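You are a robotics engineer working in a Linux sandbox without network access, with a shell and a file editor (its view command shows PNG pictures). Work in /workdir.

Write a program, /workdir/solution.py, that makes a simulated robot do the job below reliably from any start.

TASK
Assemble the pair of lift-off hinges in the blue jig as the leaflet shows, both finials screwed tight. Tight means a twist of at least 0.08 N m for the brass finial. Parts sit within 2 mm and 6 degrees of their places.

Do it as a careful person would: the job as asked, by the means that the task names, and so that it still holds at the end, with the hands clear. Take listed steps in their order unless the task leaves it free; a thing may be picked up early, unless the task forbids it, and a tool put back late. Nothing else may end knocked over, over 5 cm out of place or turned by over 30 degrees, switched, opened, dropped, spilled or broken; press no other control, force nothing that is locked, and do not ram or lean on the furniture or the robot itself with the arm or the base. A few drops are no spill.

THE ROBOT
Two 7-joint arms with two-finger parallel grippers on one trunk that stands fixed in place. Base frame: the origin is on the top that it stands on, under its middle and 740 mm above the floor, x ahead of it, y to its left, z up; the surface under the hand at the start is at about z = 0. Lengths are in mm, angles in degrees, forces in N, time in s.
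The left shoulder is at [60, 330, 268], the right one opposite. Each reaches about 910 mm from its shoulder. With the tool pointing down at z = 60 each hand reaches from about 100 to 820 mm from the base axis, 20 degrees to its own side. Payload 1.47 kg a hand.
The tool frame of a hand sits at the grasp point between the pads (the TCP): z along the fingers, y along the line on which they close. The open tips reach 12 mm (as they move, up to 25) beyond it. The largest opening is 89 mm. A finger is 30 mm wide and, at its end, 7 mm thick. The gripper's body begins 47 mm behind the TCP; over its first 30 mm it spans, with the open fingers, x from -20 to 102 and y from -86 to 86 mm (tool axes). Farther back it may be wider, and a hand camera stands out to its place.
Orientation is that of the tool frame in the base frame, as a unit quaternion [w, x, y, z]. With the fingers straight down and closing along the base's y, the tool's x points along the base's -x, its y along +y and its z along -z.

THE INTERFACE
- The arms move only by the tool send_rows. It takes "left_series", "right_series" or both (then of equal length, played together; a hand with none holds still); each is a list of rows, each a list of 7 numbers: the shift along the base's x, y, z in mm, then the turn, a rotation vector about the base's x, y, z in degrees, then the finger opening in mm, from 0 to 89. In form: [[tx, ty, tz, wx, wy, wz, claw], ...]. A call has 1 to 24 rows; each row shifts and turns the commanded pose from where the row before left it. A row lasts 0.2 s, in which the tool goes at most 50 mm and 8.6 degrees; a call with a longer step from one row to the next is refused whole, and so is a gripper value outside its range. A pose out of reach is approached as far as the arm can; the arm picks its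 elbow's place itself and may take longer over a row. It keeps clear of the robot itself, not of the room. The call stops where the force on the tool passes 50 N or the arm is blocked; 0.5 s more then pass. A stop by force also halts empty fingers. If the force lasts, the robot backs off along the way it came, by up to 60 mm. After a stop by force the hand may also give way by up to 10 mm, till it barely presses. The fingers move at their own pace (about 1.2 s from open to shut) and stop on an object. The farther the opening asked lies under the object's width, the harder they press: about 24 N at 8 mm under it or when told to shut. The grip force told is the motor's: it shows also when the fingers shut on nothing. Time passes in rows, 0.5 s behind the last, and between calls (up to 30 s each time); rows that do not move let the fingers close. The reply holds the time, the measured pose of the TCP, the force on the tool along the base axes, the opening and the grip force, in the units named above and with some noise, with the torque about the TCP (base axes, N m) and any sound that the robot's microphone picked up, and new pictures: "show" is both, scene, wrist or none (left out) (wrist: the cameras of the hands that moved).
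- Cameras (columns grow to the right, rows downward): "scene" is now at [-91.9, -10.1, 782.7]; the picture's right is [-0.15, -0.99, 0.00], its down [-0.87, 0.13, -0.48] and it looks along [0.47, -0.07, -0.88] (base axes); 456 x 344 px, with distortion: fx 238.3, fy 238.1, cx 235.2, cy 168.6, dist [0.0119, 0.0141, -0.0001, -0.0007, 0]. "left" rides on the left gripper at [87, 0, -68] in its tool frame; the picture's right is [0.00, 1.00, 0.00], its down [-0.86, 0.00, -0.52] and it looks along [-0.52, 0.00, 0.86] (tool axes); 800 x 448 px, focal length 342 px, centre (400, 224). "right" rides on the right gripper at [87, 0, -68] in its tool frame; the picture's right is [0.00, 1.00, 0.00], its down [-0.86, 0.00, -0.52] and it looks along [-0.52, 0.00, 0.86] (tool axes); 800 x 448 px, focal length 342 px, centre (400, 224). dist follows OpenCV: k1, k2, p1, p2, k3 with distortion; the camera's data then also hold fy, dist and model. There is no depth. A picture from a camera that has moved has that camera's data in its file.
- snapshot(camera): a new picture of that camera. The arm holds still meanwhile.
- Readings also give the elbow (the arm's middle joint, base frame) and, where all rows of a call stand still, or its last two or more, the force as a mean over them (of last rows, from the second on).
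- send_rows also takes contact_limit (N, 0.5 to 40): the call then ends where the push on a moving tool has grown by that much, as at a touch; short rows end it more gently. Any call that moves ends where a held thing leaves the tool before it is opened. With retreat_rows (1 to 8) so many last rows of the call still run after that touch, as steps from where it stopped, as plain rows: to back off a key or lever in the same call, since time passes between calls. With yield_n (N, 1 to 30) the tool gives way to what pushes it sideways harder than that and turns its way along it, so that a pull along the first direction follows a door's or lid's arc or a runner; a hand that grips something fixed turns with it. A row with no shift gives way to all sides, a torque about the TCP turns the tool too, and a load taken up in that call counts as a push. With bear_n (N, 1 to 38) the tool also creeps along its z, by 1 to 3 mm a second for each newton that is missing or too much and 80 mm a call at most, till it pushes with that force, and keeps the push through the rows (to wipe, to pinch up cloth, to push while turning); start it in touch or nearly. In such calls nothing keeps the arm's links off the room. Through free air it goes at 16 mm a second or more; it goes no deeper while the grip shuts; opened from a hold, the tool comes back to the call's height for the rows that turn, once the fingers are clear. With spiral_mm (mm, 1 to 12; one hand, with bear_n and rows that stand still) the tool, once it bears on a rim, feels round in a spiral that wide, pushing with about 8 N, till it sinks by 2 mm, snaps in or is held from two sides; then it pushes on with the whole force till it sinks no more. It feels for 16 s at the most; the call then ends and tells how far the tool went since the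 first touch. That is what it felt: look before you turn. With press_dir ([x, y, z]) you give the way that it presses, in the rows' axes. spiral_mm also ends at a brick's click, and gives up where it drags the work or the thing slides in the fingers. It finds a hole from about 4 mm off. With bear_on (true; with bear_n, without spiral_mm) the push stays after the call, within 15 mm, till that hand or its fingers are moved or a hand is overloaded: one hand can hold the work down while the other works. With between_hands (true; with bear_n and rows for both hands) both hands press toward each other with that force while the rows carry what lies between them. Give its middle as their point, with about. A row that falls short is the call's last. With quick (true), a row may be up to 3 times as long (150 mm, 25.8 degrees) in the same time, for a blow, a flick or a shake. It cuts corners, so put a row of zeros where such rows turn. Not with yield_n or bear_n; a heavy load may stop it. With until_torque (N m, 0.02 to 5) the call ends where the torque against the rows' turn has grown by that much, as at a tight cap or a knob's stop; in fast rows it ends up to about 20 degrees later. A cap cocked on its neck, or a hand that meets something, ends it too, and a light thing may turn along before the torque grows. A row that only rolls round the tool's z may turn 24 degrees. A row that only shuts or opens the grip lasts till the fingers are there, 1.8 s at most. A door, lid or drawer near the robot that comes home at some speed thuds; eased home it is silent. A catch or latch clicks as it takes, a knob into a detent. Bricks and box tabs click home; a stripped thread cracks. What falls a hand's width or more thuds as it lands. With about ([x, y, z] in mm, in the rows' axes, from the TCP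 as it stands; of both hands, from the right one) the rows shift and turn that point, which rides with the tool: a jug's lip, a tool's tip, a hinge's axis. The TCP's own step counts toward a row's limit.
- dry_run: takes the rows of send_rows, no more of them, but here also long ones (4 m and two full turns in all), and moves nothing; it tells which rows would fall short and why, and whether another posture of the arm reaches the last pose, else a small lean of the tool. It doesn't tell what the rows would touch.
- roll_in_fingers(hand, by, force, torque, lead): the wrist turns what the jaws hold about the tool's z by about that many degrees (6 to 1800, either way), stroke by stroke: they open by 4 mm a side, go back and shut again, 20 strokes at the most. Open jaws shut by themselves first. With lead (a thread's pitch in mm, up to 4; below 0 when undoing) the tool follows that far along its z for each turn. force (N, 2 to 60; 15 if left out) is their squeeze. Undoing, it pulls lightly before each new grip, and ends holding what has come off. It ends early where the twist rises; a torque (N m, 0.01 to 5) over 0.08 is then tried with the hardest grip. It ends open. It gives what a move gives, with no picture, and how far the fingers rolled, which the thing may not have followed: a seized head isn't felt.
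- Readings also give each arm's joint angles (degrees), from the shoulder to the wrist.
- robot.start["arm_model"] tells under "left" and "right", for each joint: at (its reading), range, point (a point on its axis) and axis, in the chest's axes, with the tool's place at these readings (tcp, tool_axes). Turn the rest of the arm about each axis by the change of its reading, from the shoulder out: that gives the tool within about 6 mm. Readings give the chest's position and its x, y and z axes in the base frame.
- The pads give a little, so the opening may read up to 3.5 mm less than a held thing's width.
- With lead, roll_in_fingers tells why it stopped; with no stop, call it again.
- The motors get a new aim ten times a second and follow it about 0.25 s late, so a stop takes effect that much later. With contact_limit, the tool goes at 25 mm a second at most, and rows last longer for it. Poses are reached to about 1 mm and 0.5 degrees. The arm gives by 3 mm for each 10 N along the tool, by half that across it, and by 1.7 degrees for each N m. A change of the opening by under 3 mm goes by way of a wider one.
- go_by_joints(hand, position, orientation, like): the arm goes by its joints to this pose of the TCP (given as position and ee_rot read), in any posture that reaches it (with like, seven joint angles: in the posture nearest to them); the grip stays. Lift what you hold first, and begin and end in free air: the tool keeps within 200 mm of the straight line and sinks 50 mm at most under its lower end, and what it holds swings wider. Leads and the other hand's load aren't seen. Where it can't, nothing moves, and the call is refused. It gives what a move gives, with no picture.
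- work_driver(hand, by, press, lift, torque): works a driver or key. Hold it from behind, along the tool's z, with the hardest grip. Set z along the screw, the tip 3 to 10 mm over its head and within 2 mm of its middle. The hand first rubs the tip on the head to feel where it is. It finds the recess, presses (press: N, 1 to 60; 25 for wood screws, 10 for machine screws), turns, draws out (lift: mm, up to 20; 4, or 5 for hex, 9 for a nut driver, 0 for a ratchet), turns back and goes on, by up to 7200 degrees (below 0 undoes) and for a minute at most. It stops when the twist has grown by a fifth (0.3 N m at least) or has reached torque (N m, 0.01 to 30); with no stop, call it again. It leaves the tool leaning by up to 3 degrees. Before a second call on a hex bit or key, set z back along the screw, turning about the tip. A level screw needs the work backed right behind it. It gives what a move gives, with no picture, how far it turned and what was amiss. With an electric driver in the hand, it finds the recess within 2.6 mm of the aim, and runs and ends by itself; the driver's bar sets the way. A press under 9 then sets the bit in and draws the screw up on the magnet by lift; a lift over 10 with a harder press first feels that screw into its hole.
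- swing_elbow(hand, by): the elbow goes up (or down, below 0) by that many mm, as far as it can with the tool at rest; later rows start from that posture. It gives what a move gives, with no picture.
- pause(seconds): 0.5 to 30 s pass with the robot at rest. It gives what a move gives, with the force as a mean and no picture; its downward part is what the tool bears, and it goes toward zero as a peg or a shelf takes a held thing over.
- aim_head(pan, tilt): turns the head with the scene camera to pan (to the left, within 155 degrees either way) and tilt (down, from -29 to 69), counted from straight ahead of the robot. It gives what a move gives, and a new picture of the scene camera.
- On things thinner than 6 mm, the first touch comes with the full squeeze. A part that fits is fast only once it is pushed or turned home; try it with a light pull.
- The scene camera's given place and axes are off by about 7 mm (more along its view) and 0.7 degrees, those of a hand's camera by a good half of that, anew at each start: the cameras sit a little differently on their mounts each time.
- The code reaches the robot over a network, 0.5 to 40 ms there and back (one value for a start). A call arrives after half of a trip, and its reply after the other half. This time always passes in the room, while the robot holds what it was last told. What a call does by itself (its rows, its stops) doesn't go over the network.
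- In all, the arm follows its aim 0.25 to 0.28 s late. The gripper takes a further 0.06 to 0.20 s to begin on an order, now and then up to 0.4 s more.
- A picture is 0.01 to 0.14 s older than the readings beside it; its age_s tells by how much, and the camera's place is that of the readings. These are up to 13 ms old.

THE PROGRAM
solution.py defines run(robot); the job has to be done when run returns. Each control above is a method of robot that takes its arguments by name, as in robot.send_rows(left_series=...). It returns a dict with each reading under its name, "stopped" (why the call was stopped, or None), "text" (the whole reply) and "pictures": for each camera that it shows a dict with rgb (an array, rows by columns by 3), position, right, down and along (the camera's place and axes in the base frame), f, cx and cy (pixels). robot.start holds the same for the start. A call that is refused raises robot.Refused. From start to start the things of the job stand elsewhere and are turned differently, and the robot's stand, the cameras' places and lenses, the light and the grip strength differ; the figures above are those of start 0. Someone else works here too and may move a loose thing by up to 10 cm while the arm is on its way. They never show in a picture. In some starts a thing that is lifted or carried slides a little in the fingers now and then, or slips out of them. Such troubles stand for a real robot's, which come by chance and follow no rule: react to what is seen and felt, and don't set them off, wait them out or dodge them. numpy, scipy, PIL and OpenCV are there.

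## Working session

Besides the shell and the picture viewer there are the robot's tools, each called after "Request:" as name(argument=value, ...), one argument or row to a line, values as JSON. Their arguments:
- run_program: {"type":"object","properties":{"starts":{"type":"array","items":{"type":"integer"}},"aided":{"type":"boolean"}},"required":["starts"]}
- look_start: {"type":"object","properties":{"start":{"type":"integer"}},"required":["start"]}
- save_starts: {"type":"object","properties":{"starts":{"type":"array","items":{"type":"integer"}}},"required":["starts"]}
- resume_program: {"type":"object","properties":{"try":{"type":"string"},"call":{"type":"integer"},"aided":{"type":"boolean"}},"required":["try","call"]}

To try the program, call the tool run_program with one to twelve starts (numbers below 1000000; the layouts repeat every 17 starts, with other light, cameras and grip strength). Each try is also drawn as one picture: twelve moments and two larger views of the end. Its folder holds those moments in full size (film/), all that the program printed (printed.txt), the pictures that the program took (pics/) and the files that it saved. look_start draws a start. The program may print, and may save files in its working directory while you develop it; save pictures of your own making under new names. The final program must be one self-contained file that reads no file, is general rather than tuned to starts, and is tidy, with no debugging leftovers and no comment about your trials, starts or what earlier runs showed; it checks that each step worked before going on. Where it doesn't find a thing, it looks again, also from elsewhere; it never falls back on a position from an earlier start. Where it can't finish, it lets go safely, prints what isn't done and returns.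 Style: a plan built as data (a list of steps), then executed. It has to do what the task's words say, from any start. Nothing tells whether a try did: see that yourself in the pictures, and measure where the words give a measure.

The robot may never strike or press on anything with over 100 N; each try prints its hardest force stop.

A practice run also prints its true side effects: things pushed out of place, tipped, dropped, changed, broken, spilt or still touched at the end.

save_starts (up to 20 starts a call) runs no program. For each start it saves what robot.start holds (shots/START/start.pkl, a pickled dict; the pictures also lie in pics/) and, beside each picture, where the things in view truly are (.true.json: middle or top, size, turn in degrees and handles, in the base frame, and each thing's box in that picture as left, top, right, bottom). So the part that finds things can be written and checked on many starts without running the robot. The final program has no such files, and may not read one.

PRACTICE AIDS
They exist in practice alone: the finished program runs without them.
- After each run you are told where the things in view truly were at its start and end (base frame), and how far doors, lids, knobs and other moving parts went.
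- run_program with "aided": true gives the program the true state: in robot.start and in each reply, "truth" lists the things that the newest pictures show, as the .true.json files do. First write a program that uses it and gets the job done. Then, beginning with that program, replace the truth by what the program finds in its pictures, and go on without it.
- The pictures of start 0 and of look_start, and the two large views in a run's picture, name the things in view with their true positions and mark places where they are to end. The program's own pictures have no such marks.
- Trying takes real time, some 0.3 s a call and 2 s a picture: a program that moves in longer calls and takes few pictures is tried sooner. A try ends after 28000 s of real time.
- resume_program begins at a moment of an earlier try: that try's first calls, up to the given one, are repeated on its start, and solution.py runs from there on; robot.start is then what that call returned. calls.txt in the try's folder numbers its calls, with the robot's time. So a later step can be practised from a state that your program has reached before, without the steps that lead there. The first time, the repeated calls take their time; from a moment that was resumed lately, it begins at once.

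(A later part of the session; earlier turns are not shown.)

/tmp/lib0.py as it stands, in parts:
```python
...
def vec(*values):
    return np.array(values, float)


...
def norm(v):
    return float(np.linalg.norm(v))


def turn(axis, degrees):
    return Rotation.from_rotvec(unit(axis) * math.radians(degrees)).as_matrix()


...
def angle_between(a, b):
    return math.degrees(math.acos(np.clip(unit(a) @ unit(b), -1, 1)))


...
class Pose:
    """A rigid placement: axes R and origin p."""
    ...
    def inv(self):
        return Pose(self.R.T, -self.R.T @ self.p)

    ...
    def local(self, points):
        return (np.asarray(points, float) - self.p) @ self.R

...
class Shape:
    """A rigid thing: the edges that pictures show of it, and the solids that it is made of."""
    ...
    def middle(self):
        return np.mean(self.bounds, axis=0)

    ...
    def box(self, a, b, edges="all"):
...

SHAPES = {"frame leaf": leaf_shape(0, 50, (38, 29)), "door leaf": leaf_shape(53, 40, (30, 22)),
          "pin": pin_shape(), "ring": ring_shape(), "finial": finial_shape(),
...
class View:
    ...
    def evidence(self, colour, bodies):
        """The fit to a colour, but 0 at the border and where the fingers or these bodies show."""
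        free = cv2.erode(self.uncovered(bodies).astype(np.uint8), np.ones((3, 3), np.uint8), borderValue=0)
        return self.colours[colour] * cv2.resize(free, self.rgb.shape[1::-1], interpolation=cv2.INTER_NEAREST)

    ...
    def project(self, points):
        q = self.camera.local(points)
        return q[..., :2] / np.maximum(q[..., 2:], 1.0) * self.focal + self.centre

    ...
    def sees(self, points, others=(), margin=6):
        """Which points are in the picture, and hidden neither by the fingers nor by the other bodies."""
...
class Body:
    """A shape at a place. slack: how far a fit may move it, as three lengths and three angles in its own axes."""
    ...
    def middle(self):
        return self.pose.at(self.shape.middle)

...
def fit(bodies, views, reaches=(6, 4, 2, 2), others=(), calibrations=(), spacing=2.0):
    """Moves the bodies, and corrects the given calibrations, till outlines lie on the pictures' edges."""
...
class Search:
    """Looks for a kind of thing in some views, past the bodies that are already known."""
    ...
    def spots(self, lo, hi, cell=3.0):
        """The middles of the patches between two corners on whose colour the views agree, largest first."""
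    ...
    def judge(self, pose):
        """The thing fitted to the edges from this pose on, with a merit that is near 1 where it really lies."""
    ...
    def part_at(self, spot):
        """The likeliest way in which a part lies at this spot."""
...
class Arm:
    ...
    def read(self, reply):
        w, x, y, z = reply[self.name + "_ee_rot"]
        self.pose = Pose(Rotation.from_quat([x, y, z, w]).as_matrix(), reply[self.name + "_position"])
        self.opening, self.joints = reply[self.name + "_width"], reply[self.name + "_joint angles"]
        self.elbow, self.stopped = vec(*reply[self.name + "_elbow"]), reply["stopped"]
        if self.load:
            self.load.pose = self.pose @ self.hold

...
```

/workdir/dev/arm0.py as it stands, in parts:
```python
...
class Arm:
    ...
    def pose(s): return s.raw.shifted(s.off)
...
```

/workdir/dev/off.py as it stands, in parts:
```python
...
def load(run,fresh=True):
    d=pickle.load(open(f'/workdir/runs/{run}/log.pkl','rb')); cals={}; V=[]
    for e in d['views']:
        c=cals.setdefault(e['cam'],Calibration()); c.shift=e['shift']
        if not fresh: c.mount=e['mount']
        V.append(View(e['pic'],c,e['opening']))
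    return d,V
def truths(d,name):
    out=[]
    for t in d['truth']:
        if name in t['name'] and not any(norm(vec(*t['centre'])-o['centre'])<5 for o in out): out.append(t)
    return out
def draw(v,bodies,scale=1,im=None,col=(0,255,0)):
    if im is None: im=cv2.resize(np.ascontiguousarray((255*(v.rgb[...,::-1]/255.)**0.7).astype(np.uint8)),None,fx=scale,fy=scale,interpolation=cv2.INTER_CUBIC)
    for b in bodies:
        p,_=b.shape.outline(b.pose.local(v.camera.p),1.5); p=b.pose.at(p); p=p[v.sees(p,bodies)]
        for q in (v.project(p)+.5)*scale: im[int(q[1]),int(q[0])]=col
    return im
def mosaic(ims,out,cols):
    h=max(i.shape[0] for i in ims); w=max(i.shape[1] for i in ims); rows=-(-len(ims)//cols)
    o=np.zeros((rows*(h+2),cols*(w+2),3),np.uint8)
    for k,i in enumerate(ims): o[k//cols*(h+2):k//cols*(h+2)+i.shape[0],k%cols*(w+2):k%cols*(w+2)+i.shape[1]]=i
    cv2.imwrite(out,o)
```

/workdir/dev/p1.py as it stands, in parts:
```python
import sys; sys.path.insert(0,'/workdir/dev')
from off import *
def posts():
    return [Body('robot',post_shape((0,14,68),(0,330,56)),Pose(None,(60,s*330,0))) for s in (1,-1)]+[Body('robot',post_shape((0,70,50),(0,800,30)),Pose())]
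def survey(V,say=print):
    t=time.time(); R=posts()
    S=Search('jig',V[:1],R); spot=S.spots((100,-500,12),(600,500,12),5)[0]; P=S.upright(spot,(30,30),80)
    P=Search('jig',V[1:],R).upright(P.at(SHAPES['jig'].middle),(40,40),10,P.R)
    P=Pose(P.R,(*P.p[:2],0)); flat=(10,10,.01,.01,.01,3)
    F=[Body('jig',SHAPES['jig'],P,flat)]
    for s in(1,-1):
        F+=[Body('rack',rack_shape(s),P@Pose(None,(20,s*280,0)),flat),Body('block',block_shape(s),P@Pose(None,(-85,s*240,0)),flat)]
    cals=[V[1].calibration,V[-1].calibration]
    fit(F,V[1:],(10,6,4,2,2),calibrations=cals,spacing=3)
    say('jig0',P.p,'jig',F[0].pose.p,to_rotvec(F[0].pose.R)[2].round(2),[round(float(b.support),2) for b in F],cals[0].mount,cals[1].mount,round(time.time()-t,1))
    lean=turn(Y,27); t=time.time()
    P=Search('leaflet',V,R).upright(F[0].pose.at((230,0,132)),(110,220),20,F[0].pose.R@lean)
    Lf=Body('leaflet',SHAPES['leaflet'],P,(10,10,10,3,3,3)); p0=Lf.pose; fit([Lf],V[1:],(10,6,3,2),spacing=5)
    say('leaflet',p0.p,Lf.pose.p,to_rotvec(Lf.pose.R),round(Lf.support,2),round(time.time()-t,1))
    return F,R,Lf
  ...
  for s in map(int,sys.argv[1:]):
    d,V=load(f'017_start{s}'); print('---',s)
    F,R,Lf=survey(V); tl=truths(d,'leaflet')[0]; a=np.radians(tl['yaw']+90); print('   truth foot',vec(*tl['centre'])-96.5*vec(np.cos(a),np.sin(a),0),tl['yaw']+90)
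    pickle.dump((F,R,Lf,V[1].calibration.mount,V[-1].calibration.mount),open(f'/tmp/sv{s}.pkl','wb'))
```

View /tmp/m.png

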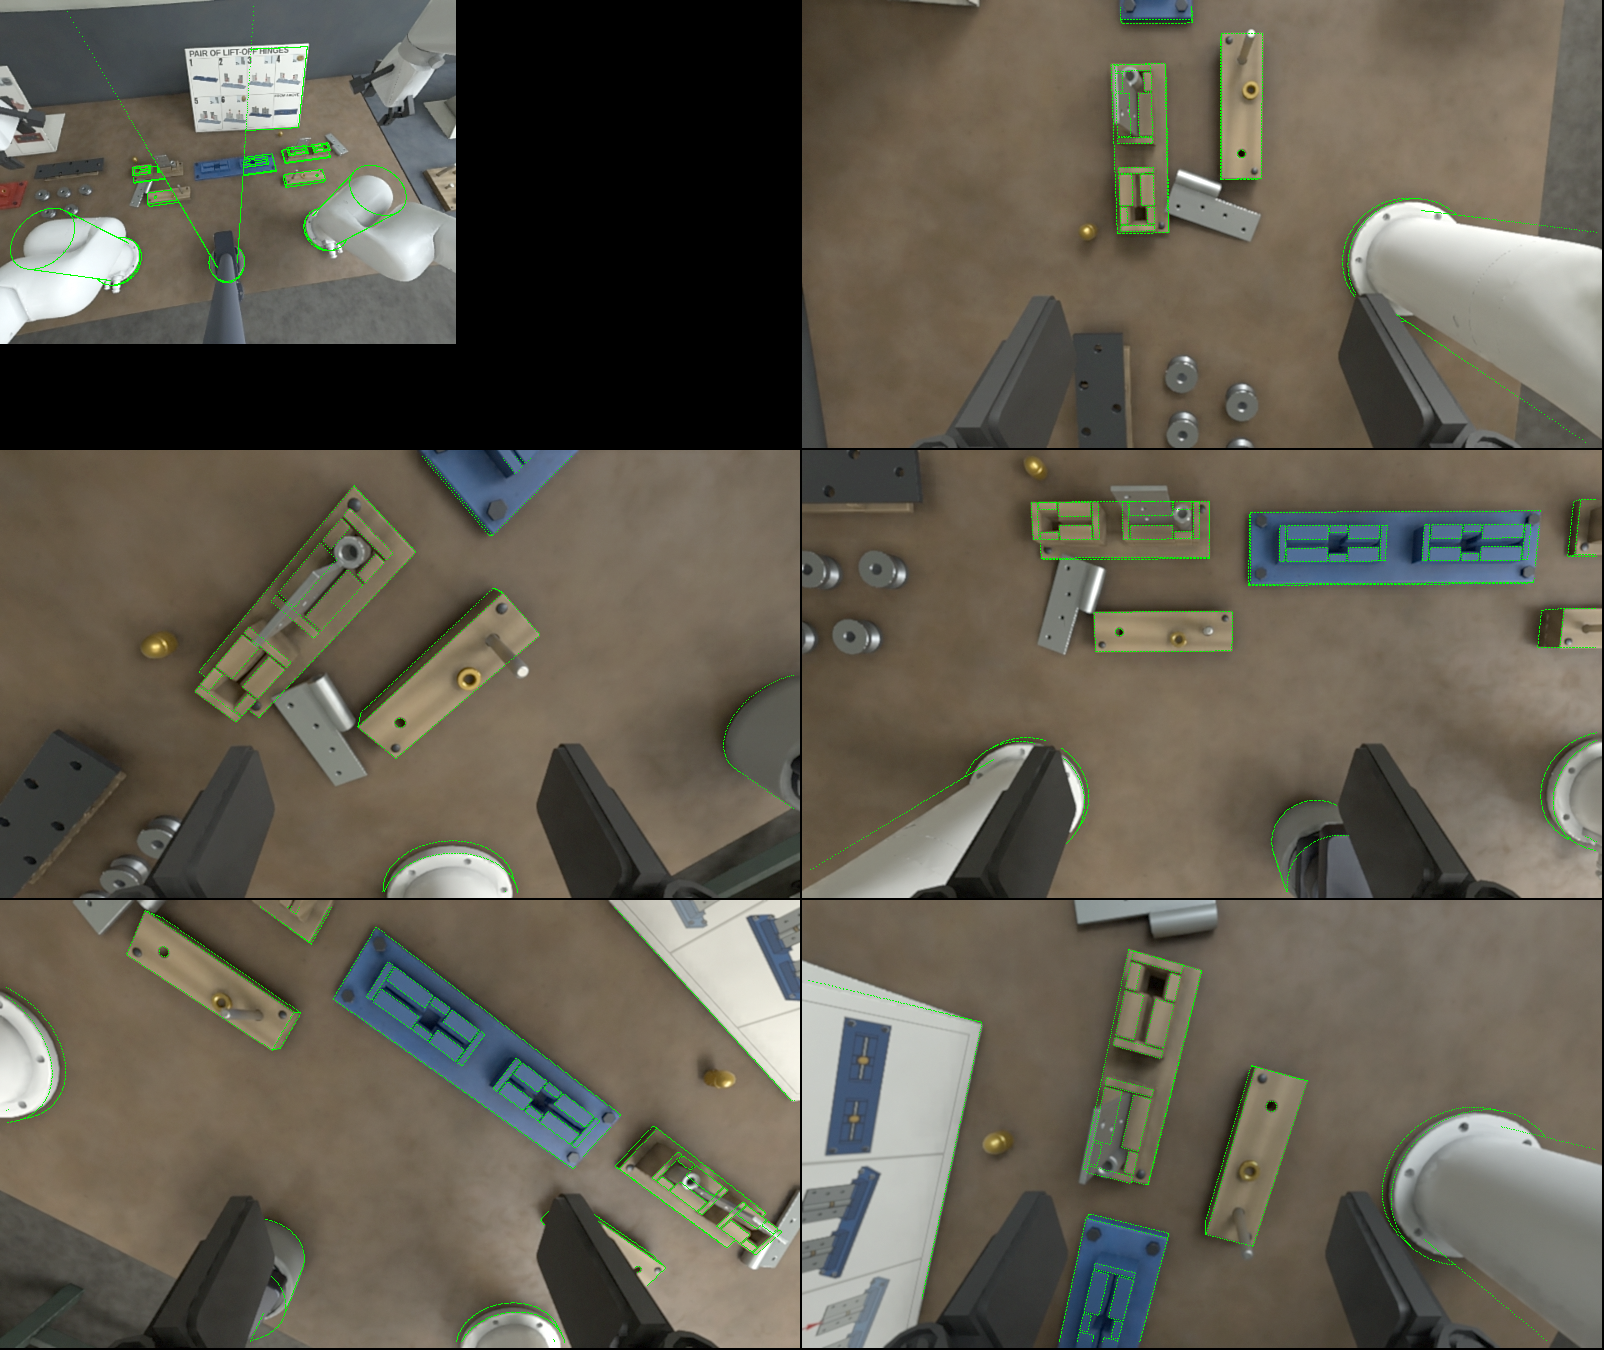

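```bash
cd /workdir; sed -i 's/post_shape((0,14,68),(0,330,56))/post_shape((0,14,65),(0,330,51))/; s/(0,800,30)/(0,350,42)/' dev/p1.py; python3 dev/p1.py 0 1 2 3 4 5 > /tmp/o1 & python3 dev/p1.py 6 7 8 9 10 11 > /tmp/o2; wait; cat /tmp/o1 /tmp/o2
```

```text
--- 0
jig0 [332.04 -68.19   0.  ] jig [329.83 -70.6    0.  ] -0.01 [0.86, 0.73, 0.84, 0.72, 0.79] [-2.04 -0.92  2.64 -0.47  0.16  0.35] [ 1.67 -0.24  0.49 -0.17  0.06 -0.07] 5.1
leaflet [ 499.85 -148.      0.03] [ 492.69 -146.78    5.8 ] [ 1.19 30.21 -4.41] 0.75 1.8
   truth foot [ 493.87 -145.59  133.  ] -5.0
--- 1
jig0 [278.4  -22.71   0.  ] jig [280.14 -20.64  -0.  ] -0.03 [0.71, 0.64, 0.76, 0.7, 0.78] [ 1.34 -0.95  1.83  0.32 -0.01  0.18] [-3.19  0.11 -7.41  0.01  0.16  0.23] 7.1
leaflet [456.47 -18.48   0.03] [450.12 -21.3    4.13] [-1.19 28.07  4.76] 0.7 1.8
   truth foot [448.87 -20.41 133.  ] 5.0
--- 2
jig0 [336.17 -75.76   0.  ] jig [335.04 -72.18   0.  ] 0.51 [0.46, 0.46, 0.49, 0.47, 0.45] [-2.82 -4.16  0.05 -1.05  0.55 -0.44] [-4.95 -6.61 -3.55 -1.06  0.63 -0.61] 4.9
leaflet [498.94 -90.69   0.03] [504.53 -96.72 -11.5 ] [-0.54 25.45 -8.61] 0.45 2.0
   truth foot [484.22 -91.24 133.  ] -7.0
--- 3
jig0 [280.39 -68.31   0.  ] jig [279.99 -70.04   0.  ] 0.01 [0.78, 0.73, 0.83, 0.74, 0.81] [ 1.46 -1.44  3.49 -0.27  0.18  0.03] [ 2.48 -3.29  1.09  0.45  0.29  0.26] 7.0
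leaflet [ 449.9  -130.2     0.03] [ 443.96 -132.14    6.43] [ 0.68 31.51  3.27] 0.42 2.0
   truth foot [ 439.74 -130.73  133.  ] 4.0
--- 4
jig0 [333.39  78.11   0.  ] jig [329.97  79.93   0.  ] 0.01 [0.83, 0.74, 0.88, 0.72, 0.84] [ 1.24  2.42 -0.67 -0.27 -0.23 -0.12] [ 0.66  1.85  1.59 -0.46  0.16 -0.08] 4.5
leaflet [491.17  40.65   0.03] [486.87  40.73   3.31] [ 1.87 32.74 -1.14] 0.29 1.7
   truth foot [482.51  34.68 133.  ] -1.0
--- 5
jig0 [327.3  -69.86   0.  ] jig [330.01 -70.66   0.  ] -0.08 [0.81, 0.68, 0.82, 0.74, 0.79] [ 1.21  2.29 -7.97  0.27 -0.15 -0.47] [-1.53 -1.63 -2.    0.19 -0.16  0.41] 8.2
leaflet [436.77 -49.65   0.03] [431.41 -50.61   6.04] [ 2.16 29.2  -8.53] 0.78 1.8
   truth foot [431.69 -49.9  133.  ] -9.0
--- 6
jig0 [ 329.76 -121.84    0.  ] jig [ 329.8  -120.26    0.  ] 0.01 [0.81, 0.73, 0.88, 0.75, 0.84] [ 0.24  1.85  4.66  0.17  0.04 -0.37] [-2.27  0.68 -3.11 -0.19 -0.21  0.33] 4.8
leaflet [494.24 -65.95   0.03] [498.56 -67.65 -13.46] [ -1.24  29.87 -13.25] 0.36 2.0
   truth foot [475.03 -70.91 133.  ] -6.0
--- 7
jig0 [329.06  81.49   0.  ] jig [330.28  79.65   0.  ] 0.01 [0.8, 0.71, 0.81, 0.7, 0.79] [ 5.13 -0.01 -6.41  0.18  0.34  0.42] [-5.38  1.41  4.27  0.31 -0.11  0.28] 7.1
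leaflet [442.93 163.52   0.03] [435.71 162.99   4.82] [-2.15 27.88  8.39] 0.77 1.9
   truth foot [435.69 162.9  133.  ] 9.0
--- 8
jig0 [326.54 -70.19   0.  ] jig [330.06 -70.03   0.  ] -0.1 [0.73, 0.69, 0.78, 0.65, 0.74] [ 1.4   1.74 -5.72  0.72  0.18  0.03] [-0.06  1.35 -8.18  0.19 -0.07  0.7 ] 5.5
leaflet [443.93 -97.45   0.03] [438.57 -98.42   5.84] [ 1.28 29.48 -4.52] 0.72 2.0
   truth foot [438.87 -96.59 133.  ] -5.0
--- 9
jig0 [330.89 -22.5    0.  ] jig [330.05 -19.92   0.  ] -0.05 [0.78, 0.73, 0.88, 0.72, 0.8] [-1.69 -0.31  0.67  0.1   0.07 -0.13] [-1.44  5.31  0.43  0.12  0.24 -0.2 ] 7.4
leaflet [505.15 -98.42   0.03] [502.71 -97.61  -0.7 ] [ 0.08 28.9  -1.04] 0.73 1.7
   truth foot [498.51 -94.32 133.  ] -1.0
--- 10
jig0 [280.45  27.72   0.  ] jig [280.07  29.58   0.  ] -0.03 [0.85, 0.3, 0.83, 0.28, 0.84] [-0.45  2.45  3.13 -0.18 -0.02  0.13] [ 0.01 -0.77 -0.01  0.44 -0.2  -0.16] 6.5
leaflet [444.03  93.08   0.03] [439.89  93.77   4.56] [ 0.12 29.38  0.49] 0.88 1.7
   truth foot [439.5  94.  133. ] 0.0
--- 11
jig0 [ 329.19 -168.81    0.  ] jig [ 329.78 -170.65    0.  ] -0.11 [0.72, 0.66, 0.79, 0.61, 0.72] [ 4.14 -1.44  5.16 -0.21 -0.11  0.18] [-0.24 -5.37  7.31  0.83 -0.14 -0.26] 7.2
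leaflet [ 482.72 -283.32    0.03] [ 475.   -283.25    8.59] [ 0.73 30.96 -2.79] 0.7 1.6
   truth foot [ 476.63 -282.95  133.  ] -3.0
```

```bash
cd /workdir; python3 - <<'E'
s=open('dev/p1.py').read()
s=s.replace("""    fit(F,V[1:],(10,6,4,2,2),calibrations=cals,spacing=3)
""","""    plates=Shape()
    for b in F:
        lo,hi=b.shape.boxes[0]; off=P.local(b.pose.p); plates.box(lo+off,hi+off,'top')
    W=Body('plates',plates,P,flat); fit([W],V[1:],(16,12,8,6,4),calibrations=cals,spacing=5)
    for b in F: b.pose=W.pose@P.inv()@b.pose; b.slack=vec(2,2,.01,.01,.01,1)
    fit(F,V[1:],(3,2,2),calibrations=cals,spacing=3)
""")
s=s.replace("lean=turn(Y,27)","lean=turn(Y,29.5)").replace("(230,0,132)","(230,0,134)").replace("(10,10,10,3,3,3)); p0=Lf.pose; fit([Lf],V[1:],(10,6,3,2),spacing=5)","(10,10,10,1,.3,1)); p0=Lf.pose")
open('dev/p1.py','w').write(s)
E
python3 dev/p1.py 0 1 2 3 4 5 > /tmp/o1 & python3 dev/p1.py 6 7 8 9 10 11 > /tmp/o2; wait; cat /tmp/o1 /tmp/o2 | grep -v ^---
```

```text
jig0 [332.04 -68.19   0.  ] jig [329.83 -70.6    0.  ] -0.01 [0.86, 0.73, 0.84, 0.72, 0.79] [-2.04 -0.92  2.64 -0.47  0.16  0.35] [ 1.66 -0.23  0.49 -0.17  0.06 -0.07] 6.3
leaflet [ 496.04 -146.55    5.12] [ 496.04 -146.55    5.12] [ 1.43 29.48 -5.43] 0.0 1.5
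   truth foot [ 493.87 -145.59  133.  ] -5.0
jig0 [278.4  -22.71   0.  ] jig [280.12 -20.62  -0.  ] -0.02 [0.71, 0.65, 0.75, 0.7, 0.78] [ 1.19 -0.64  1.87  0.38  0.01  0.17] [-3.15  0.08 -7.4   0.01  0.16  0.22] 6.2
leaflet [454.48 -22.25   5.12] [454.48 -22.25   5.12] [-1.45 29.48  5.55] 0.0 1.7
   truth foot [448.87 -20.41 133.  ] 5.0
jig0 [336.17 -75.76   0.  ] jig [330.21 -70.27   0.  ] 0.01 [0.79, 0.72, 0.82, 0.74, 0.77] [-0.62  3.67 -0.01 -0.38 -0.24 -0.2 ] [-6.13 -5.9  -4.61 -0.14 -0.19 -0.39] 5.3
leaflet [486.99 -90.6    5.13] [486.99 -90.6    5.13] [ 1.69 29.46 -6.4 ] 0.0 1.7
   truth foot [484.22 -91.24 133.  ] -7.0
jig0 [280.39 -68.31   0.  ] jig [279.99 -70.04   0.  ] 0.01 [0.78, 0.73, 0.83, 0.74, 0.81] [ 1.45 -1.45  3.49 -0.27  0.18  0.03] [ 2.48 -3.29  1.09  0.45  0.3   0.26] 6.0
leaflet [ 447.89 -128.44    5.12] [ 447.89 -128.44    5.12] [-0.44 29.5   1.67] 0.0 2.2
   truth foot [ 439.74 -130.73  133.  ] 4.0
jig0 [333.39  78.11   0.  ] jig [329.97  79.93   0.  ] 0.01 [0.83, 0.74, 0.88, 0.72, 0.84] [ 1.23  2.42 -0.67 -0.27 -0.23 -0.12] [ 0.66  1.86  1.6  -0.46  0.16 -0.08] 3.8
leaflet [489.32  40.11   5.13] [489.32  40.11   5.13] [ 0.71 29.49 -2.72] 0.0 2.0
   truth foot [482.51  34.68 133.  ] -1.0
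jig0 [327.3  -69.86   0.  ] jig [330.02 -70.63   0.  ] -0.08 [0.81, 0.68, 0.83, 0.74, 0.79] [ 1.15  2.38 -7.97  0.29 -0.14 -0.46] [-1.52 -1.61 -2.04  0.19 -0.16  0.41] 3.9
leaflet [434.51 -49.34   5.12] [434.51 -49.34   5.12] [ 2.35 29.44 -8.95] 0.0 2.0
   truth foot [431.69 -49.9  133.  ] -9.0
jig0 [ 329.76 -121.84    0.  ] jig [ 329.8  -120.26    0.  ] 0.01 [0.8, 0.73, 0.88, 0.75, 0.84] [ 0.25  1.85  4.64  0.17  0.03 -0.37] [-2.26  0.63 -3.14 -0.2  -0.21  0.33] 6.3
leaflet [484.67 -69.58   5.13] [484.67 -69.58   5.13] [ 2.06 29.45 -7.83] 0.0 1.6
   truth foot [475.03 -70.91 133.  ] -6.0
jig0 [329.06  81.49   0.  ] jig [330.29  79.68   0.  ] 0.01 [0.8, 0.71, 0.81, 0.71, 0.79] [ 5.09  0.01 -6.37  0.18  0.35  0.43] [-5.38  1.42  4.25  0.31 -0.11  0.27] 8.7
leaflet [441.82 163.99   5.13] [441.82 163.99   5.13] [-1.87 29.46  7.11] 0.0 1.8
   truth foot [435.69 162.9  133.  ] 9.0
jig0 [326.54 -70.19   0.  ] jig [330.05 -70.22   0.  ] -0.11 [0.73, 0.69, 0.78, 0.65, 0.75] [ 1.04  1.56 -5.97  0.67  0.26  0.05] [-0.02  1.25 -8.1   0.18 -0.07  0.71] 5.9
leaflet [441.95 -99.3    5.12] [441.95 -99.3    5.12] [ 1.19 29.48 -4.51] 0.0 2.1
   truth foot [438.87 -96.59 133.  ] -5.0
jig0 [330.89 -22.5    0.  ] jig [330.05 -19.92   0.  ] -0.05 [0.78, 0.73, 0.88, 0.72, 0.8] [-1.66 -0.29  0.65  0.1   0.06 -0.13] [-1.42  5.29  0.43  0.12  0.23 -0.2 ] 4.5
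leaflet [502.33 -98.59   5.12] [502.33 -98.59   5.12] [ 0.4  29.5  -1.52] 0.0 1.8
   truth foot [498.51 -94.32 133.  ] -1.0
jig0 [280.45  27.72   0.  ] jig [280.07  29.59   0.  ] -0.04 [0.85, 0.73, 0.83, 0.73, 0.84] [-0.59  2.7   3.16 -0.13 -0.    0.13] [-0.19 -0.7  -0.09  0.45 -0.17 -0.16] 3.7
leaflet [439.76  89.82   5.12] [439.76  89.82   5.12] [-0.1  29.5   0.38] 0.0 1.7
   truth foot [439.5  94.  133. ] 0.0
jig0 [ 329.19 -168.81    0.  ] jig [ 330.   -170.51    0.  ] -0.03 [0.84, 0.71, 0.83, 0.73, 0.79] [ 3.92 -1.44  5.23 -0.21 -0.06  0.14] [-2.4  -7.34  8.15  0.64  0.27 -0.19] 4.1
leaflet [ 480.27 -279.88    5.12] [ 480.27 -279.88    5.12] [ 0.95 29.49 -3.59] 0.0 1.7
   truth foot [ 476.63 -282.95  133.  ] -3.0
```

```bash
cd /workdir; sed -i 's/(10,10,10,1,.3,1)); p0=Lf.pose/(10,10,.3,1,.05,2)); p0=Lf.pose; fit([Lf],V[1:],(20,14,8,4,2),spacing=5)/' dev/p1.py; python3 dev/p1.py 0 1 2 3 4 5 > /tmp/o1 & python3 dev/p1.py 6 7 8 9 10 11 > /tmp/o2; wait; cat /tmp/o1 /tmp/o2 | grep -v '^---\|^jig' | paste - - | cut -c33-
cat > dev/p2.py <<'E'
import sys; sys.path.insert(0,'/workdir/dev')
from off import *
for s in map(int,sys.argv[1:]):
    d,V=load(f'017_start{s}'); print('---',s); F,R,Lf,V[1].calibration.mount,V[-1].calibration.mount=pickle.load(open(f'/tmp/sv{s}.pkl','rb'))
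    V=V[1:]; J=F[0].pose; K=F+R+[Lf]
    def report(b,name):
        T=truths(d,name); t=min(T,key=lambda t:norm(b.middle-t['centre'])) if T else dict(centre=(0,0,0),tilt=0)
        print(f"  {b.kind:10s} {b.middle.round(1)} err {(b.middle-t['centre']).round(1)} tilt {angle_between(b.pose.R[:,2],Z):.0f}/{t['tilt']} sup {b.support:.2f} merit {b.merit:.2f} t{time.time()-t0:.1f}")
    for kind,off in (('frame leaf',lambda s:Pose(turn(Z,90*s),(20,s*218,8))),('pin',lambda s:Pose(None,(-85,s*195,8)))):
        t0=time.time(); S=Search(kind,V,K)
        for sd in(1,-1): b=S.judge(J@off(sd)); K.append(b); report(b,kind)
    for kind,lo,hi in (('ring',(-105,170,27),(-65,310,27)),('ring',(-105,-310,27),(-65,-170,27)),('door leaf',(-280,-470,4),(190,470,34)),('finial',(-280,-470,8),(190,470,38))):
        t0=time.time(); S=Search(kind,V,K); sp=S.spots(J.p+lo,J.p+hi); print('  spots',len(sp),round(time.time()-t0,1))
        for p in sp[:4]:
            b=S.part_at(p); report(b,kind)
            if b.merit>.55: K.append(b)
    pickle.dump(K,open(f'/tmp/k{s}.pkl','wb'))
E
export OMP_NUM_THREADS=1 OPENBLAS_NUM_THREADS=1; python3 dev/p2.py 2 > /tmp/o1 & python3 dev/p2.py 3 > /tmp/o2; wait; cat /tmp/o1 /tmp/o2
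```

```text
] [ 492.42 -146.56    6.42] [ 1.07 29.5  -4.53] 0.71 1.7	   truth foot [ 493.87 -145.59  133.  ] -5.0
448.45 -21.11   7.11] [-1.08 29.5   4.89] 0.61 2.1	   truth foot [448.87 -20.41 133.  ] 5.0
484.07 -90.13   6.12] [ 2.03 29.45 -7.31] 0.81 2.0	   truth foot [484.22 -91.24 133.  ] -7.0
] [ 436.74 -133.99   10.74] [-2.95 29.45  2.03] 0.62 1.9	   truth foot [ 439.74 -130.73  133.  ] 4.0
480.25  34.18   8.19] [-0.13 29.52 -1.33] 0.56 1.9	   truth foot [482.51  34.68 133.  ] -1.0
431.24 -50.58   6.55] [ 2.22 29.45 -8.5 ] 0.78 1.8	   truth foot [431.69 -49.9  133.  ] -9.0
472.88 -70.2   10.34] [ 1.87 29.46 -5.01] 0.48 1.7	   truth foot [475.03 -70.91 133.  ] -6.0
434.53 162.87   7.78] [-2.2  29.45  8.31] 0.7 2.0	   truth foot [435.69 162.9  133.  ] 9.0
438.35 -98.4    6.65] [ 1.25 29.49 -4.53] 0.74 1.8	   truth foot [438.87 -96.59 133.  ] -5.0
498.4  -94.29   6.32] [ 0.08 29.5  -0.95] 0.69 1.7	   truth foot [498.51 -94.32 133.  ] -1.0
439.59  93.68   5.02] [ 0.05 29.5   0.42] 0.87 1.6	   truth foot [439.5  94.  133. ] 0.0
] [ 475.77 -283.61    6.96] [ 0.47 29.51 -2.94] 0.7 1.8	   truth foot [ 476.63 -282.95  133.  ] -3.0
--- 2
  frame leaf [349.9 169.1  58.5] err [-0.1  0.1  0.5] tilt 0/0 sup 0.74 merit 0.59 t1.3
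  frame leaf [ 349.9 -309.3   58.5] err [-0.1 -0.3  0.5] tilt 0/0 sup 0.70 merit 0.54 t1.6
  pin        [245.  125.1  45.8] err [ 0.   0.1 -0.2] tilt 0/0 sup 0.74 merit 0.37 t0.7
  pin        [ 245.5 -264.9   44.9] err [ 0.5  0.1 -1.1] tilt 1/0 sup 0.66 merit 0.33 t0.7
  spots 1 0.6
  ring       [263.5 198.2  27.3] err [0.5 0.2 0.3] tilt 10/0 sup 0.80 merit 0.81 t1.6
  spots 1 0.7
  ring       [ 244.  -336.5   25.8] err [ 0.  -0.5 -1.2] tilt 2/0 sup 0.79 merit 0.65 t1.6
  spots 3 1.0
  door leaf  [118.1  59.3   5.2] err [ 0.1 -0.7  0.2] tilt 90/90 sup 0.77 merit 0.85 t2.2
  door leaf  [ 227.3 -437.     1.6] err [ 3.3 -5.  -3.4] tilt 90/90 sup 0.29 merit 0.54 t3.2
  door leaf  [ 534.2 -289.8   12.1] err [310.2 142.2   7.1] tilt 80/90 sup 0.37 merit 0.66 t4.1
  spots 2 1.0
  finial     [350.1 319.9   9.8] err [0.1 3.9 1.8] tilt 133/90 sup 0.64 merit 0.62 t1.9
  finial     [323.1 -75.9  21.9] err [1.1 0.1 0.9] tilt 139/52 sup 0.58 merit 0.59 t2.7
--- 3
  frame leaf [299.8 168.8  58.8] err [-0.2 -0.2  0.8] tilt 0/0 sup 0.66 merit 0.56 t1.3
  frame leaf [ 300.1 -309.2   58.2] err [ 0.1 -0.2  0.2] tilt 0/0 sup 0.73 merit 0.36 t1.5
  pin        [195.2 125.2  46.5] err [0.2 0.2 0.5] tilt 0/0 sup 0.69 merit 0.34 t0.7
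  pin        [ 195.1 -264.8   45.7] err [ 0.1  0.2 -0.3] tilt 0/0 sup 0.75 merit 0.38 t0.7
  spots 1 0.6
  ring       [199.2 165.5  27. ] err [ 0.2 -0.5  0. ] tilt 2/0 sup 0.77 merit 0.75 t1.6
  spots 1 0.7
  ring       [ 190.8 -320.    26.9] err [-0.2 -0.  -0.1] tilt 1/0 sup 0.87 merit 0.73 t1.7
  spots 3 1.0
  door leaf  [ 356.1 -177.6    8.2] err [0.1 0.4 0.2] tilt 98/83 sup 0.54 merit 0.59 t2.1
  door leaf  [304.5  72.3  18.8] err [-0.5  0.3  0.8] tilt 105/105 sup 0.72 merit 0.84 t3.2
  door leaf  [477.3  69.4  17.2] err [172.3  -2.6  -0.8] tilt 75/105 sup 0.21 merit 0.58 t4.2
  spots 2 1.1
  finial     [358.3 -54.8  14.1] err [0.3 0.2 1.1] tilt 1/0 sup 0.71 merit 0.73 t1.9
  finial     [ 381.1 -281.    12.4] err [ 0.1  0.  -0.6] tilt 175/0 sup 0.69 merit 0.74 t2.7
```

```bash
cd /workdir; cat > dev/crop.py <<'E'
from off import *
def crops(V,K,b,colour,size=70,scale=3,n=6):
    ims=[];ev=[]
    for v in V:
        if v.sees(b.middle[None],margin=20)[0]:
            im=draw(v,[b],scale); c=(v.project(b.middle)*scale).astype(int)
            e=cv2.resize(((v.evidence(colour,[k for k in K if k is not b and k.kind not in('jig','rack','block')]).astype(np.float32)+1)*127).astype(np.uint8),None,fx=scale,fy=scale)
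            cut=lambda im: cv2.getRectSubPix(im,(size*scale,size*scale),(float(c[0]),float(c[1])))
            ims.append(cut(im)); ev.append(cv2.cvtColor(cut(e),cv2.COLOR_GRAY2BGR))
    pad=[np.zeros_like(ims[0])]*n
    return (ims+pad)[:n],(ev+pad)[:n]
E
cat > /tmp/a.py <<'E'
import sys; sys.path.insert(0,'/workdir/dev')
from crop import *
s=2; d,V=load(f'017_start{s}'); F,R,Lf,V[1].calibration.mount,V[-1].calibration.mount=pickle.load(open(f'/tmp/sv{s}.pkl','rb')); K=pickle.load(open(f'/tmp/k{s}.pkl','rb')); V=V[1:]
S=Search('door leaf',V,K); b=S.part_at(vec(224,-432,5)); print(b.middle,b.support)
a,e=crops(V,K,b,'steel',130,2); ims=a+e
for b in K[-2:]:
    a,e=crops(V,K,b,'brass',52,5); ims+=a
mosaic(ims,'/tmp/m.png',6)
E
python3 /tmp/a.py
```

```text
[ 223.99 -431.78    5.45] 0.6831027005927641
```

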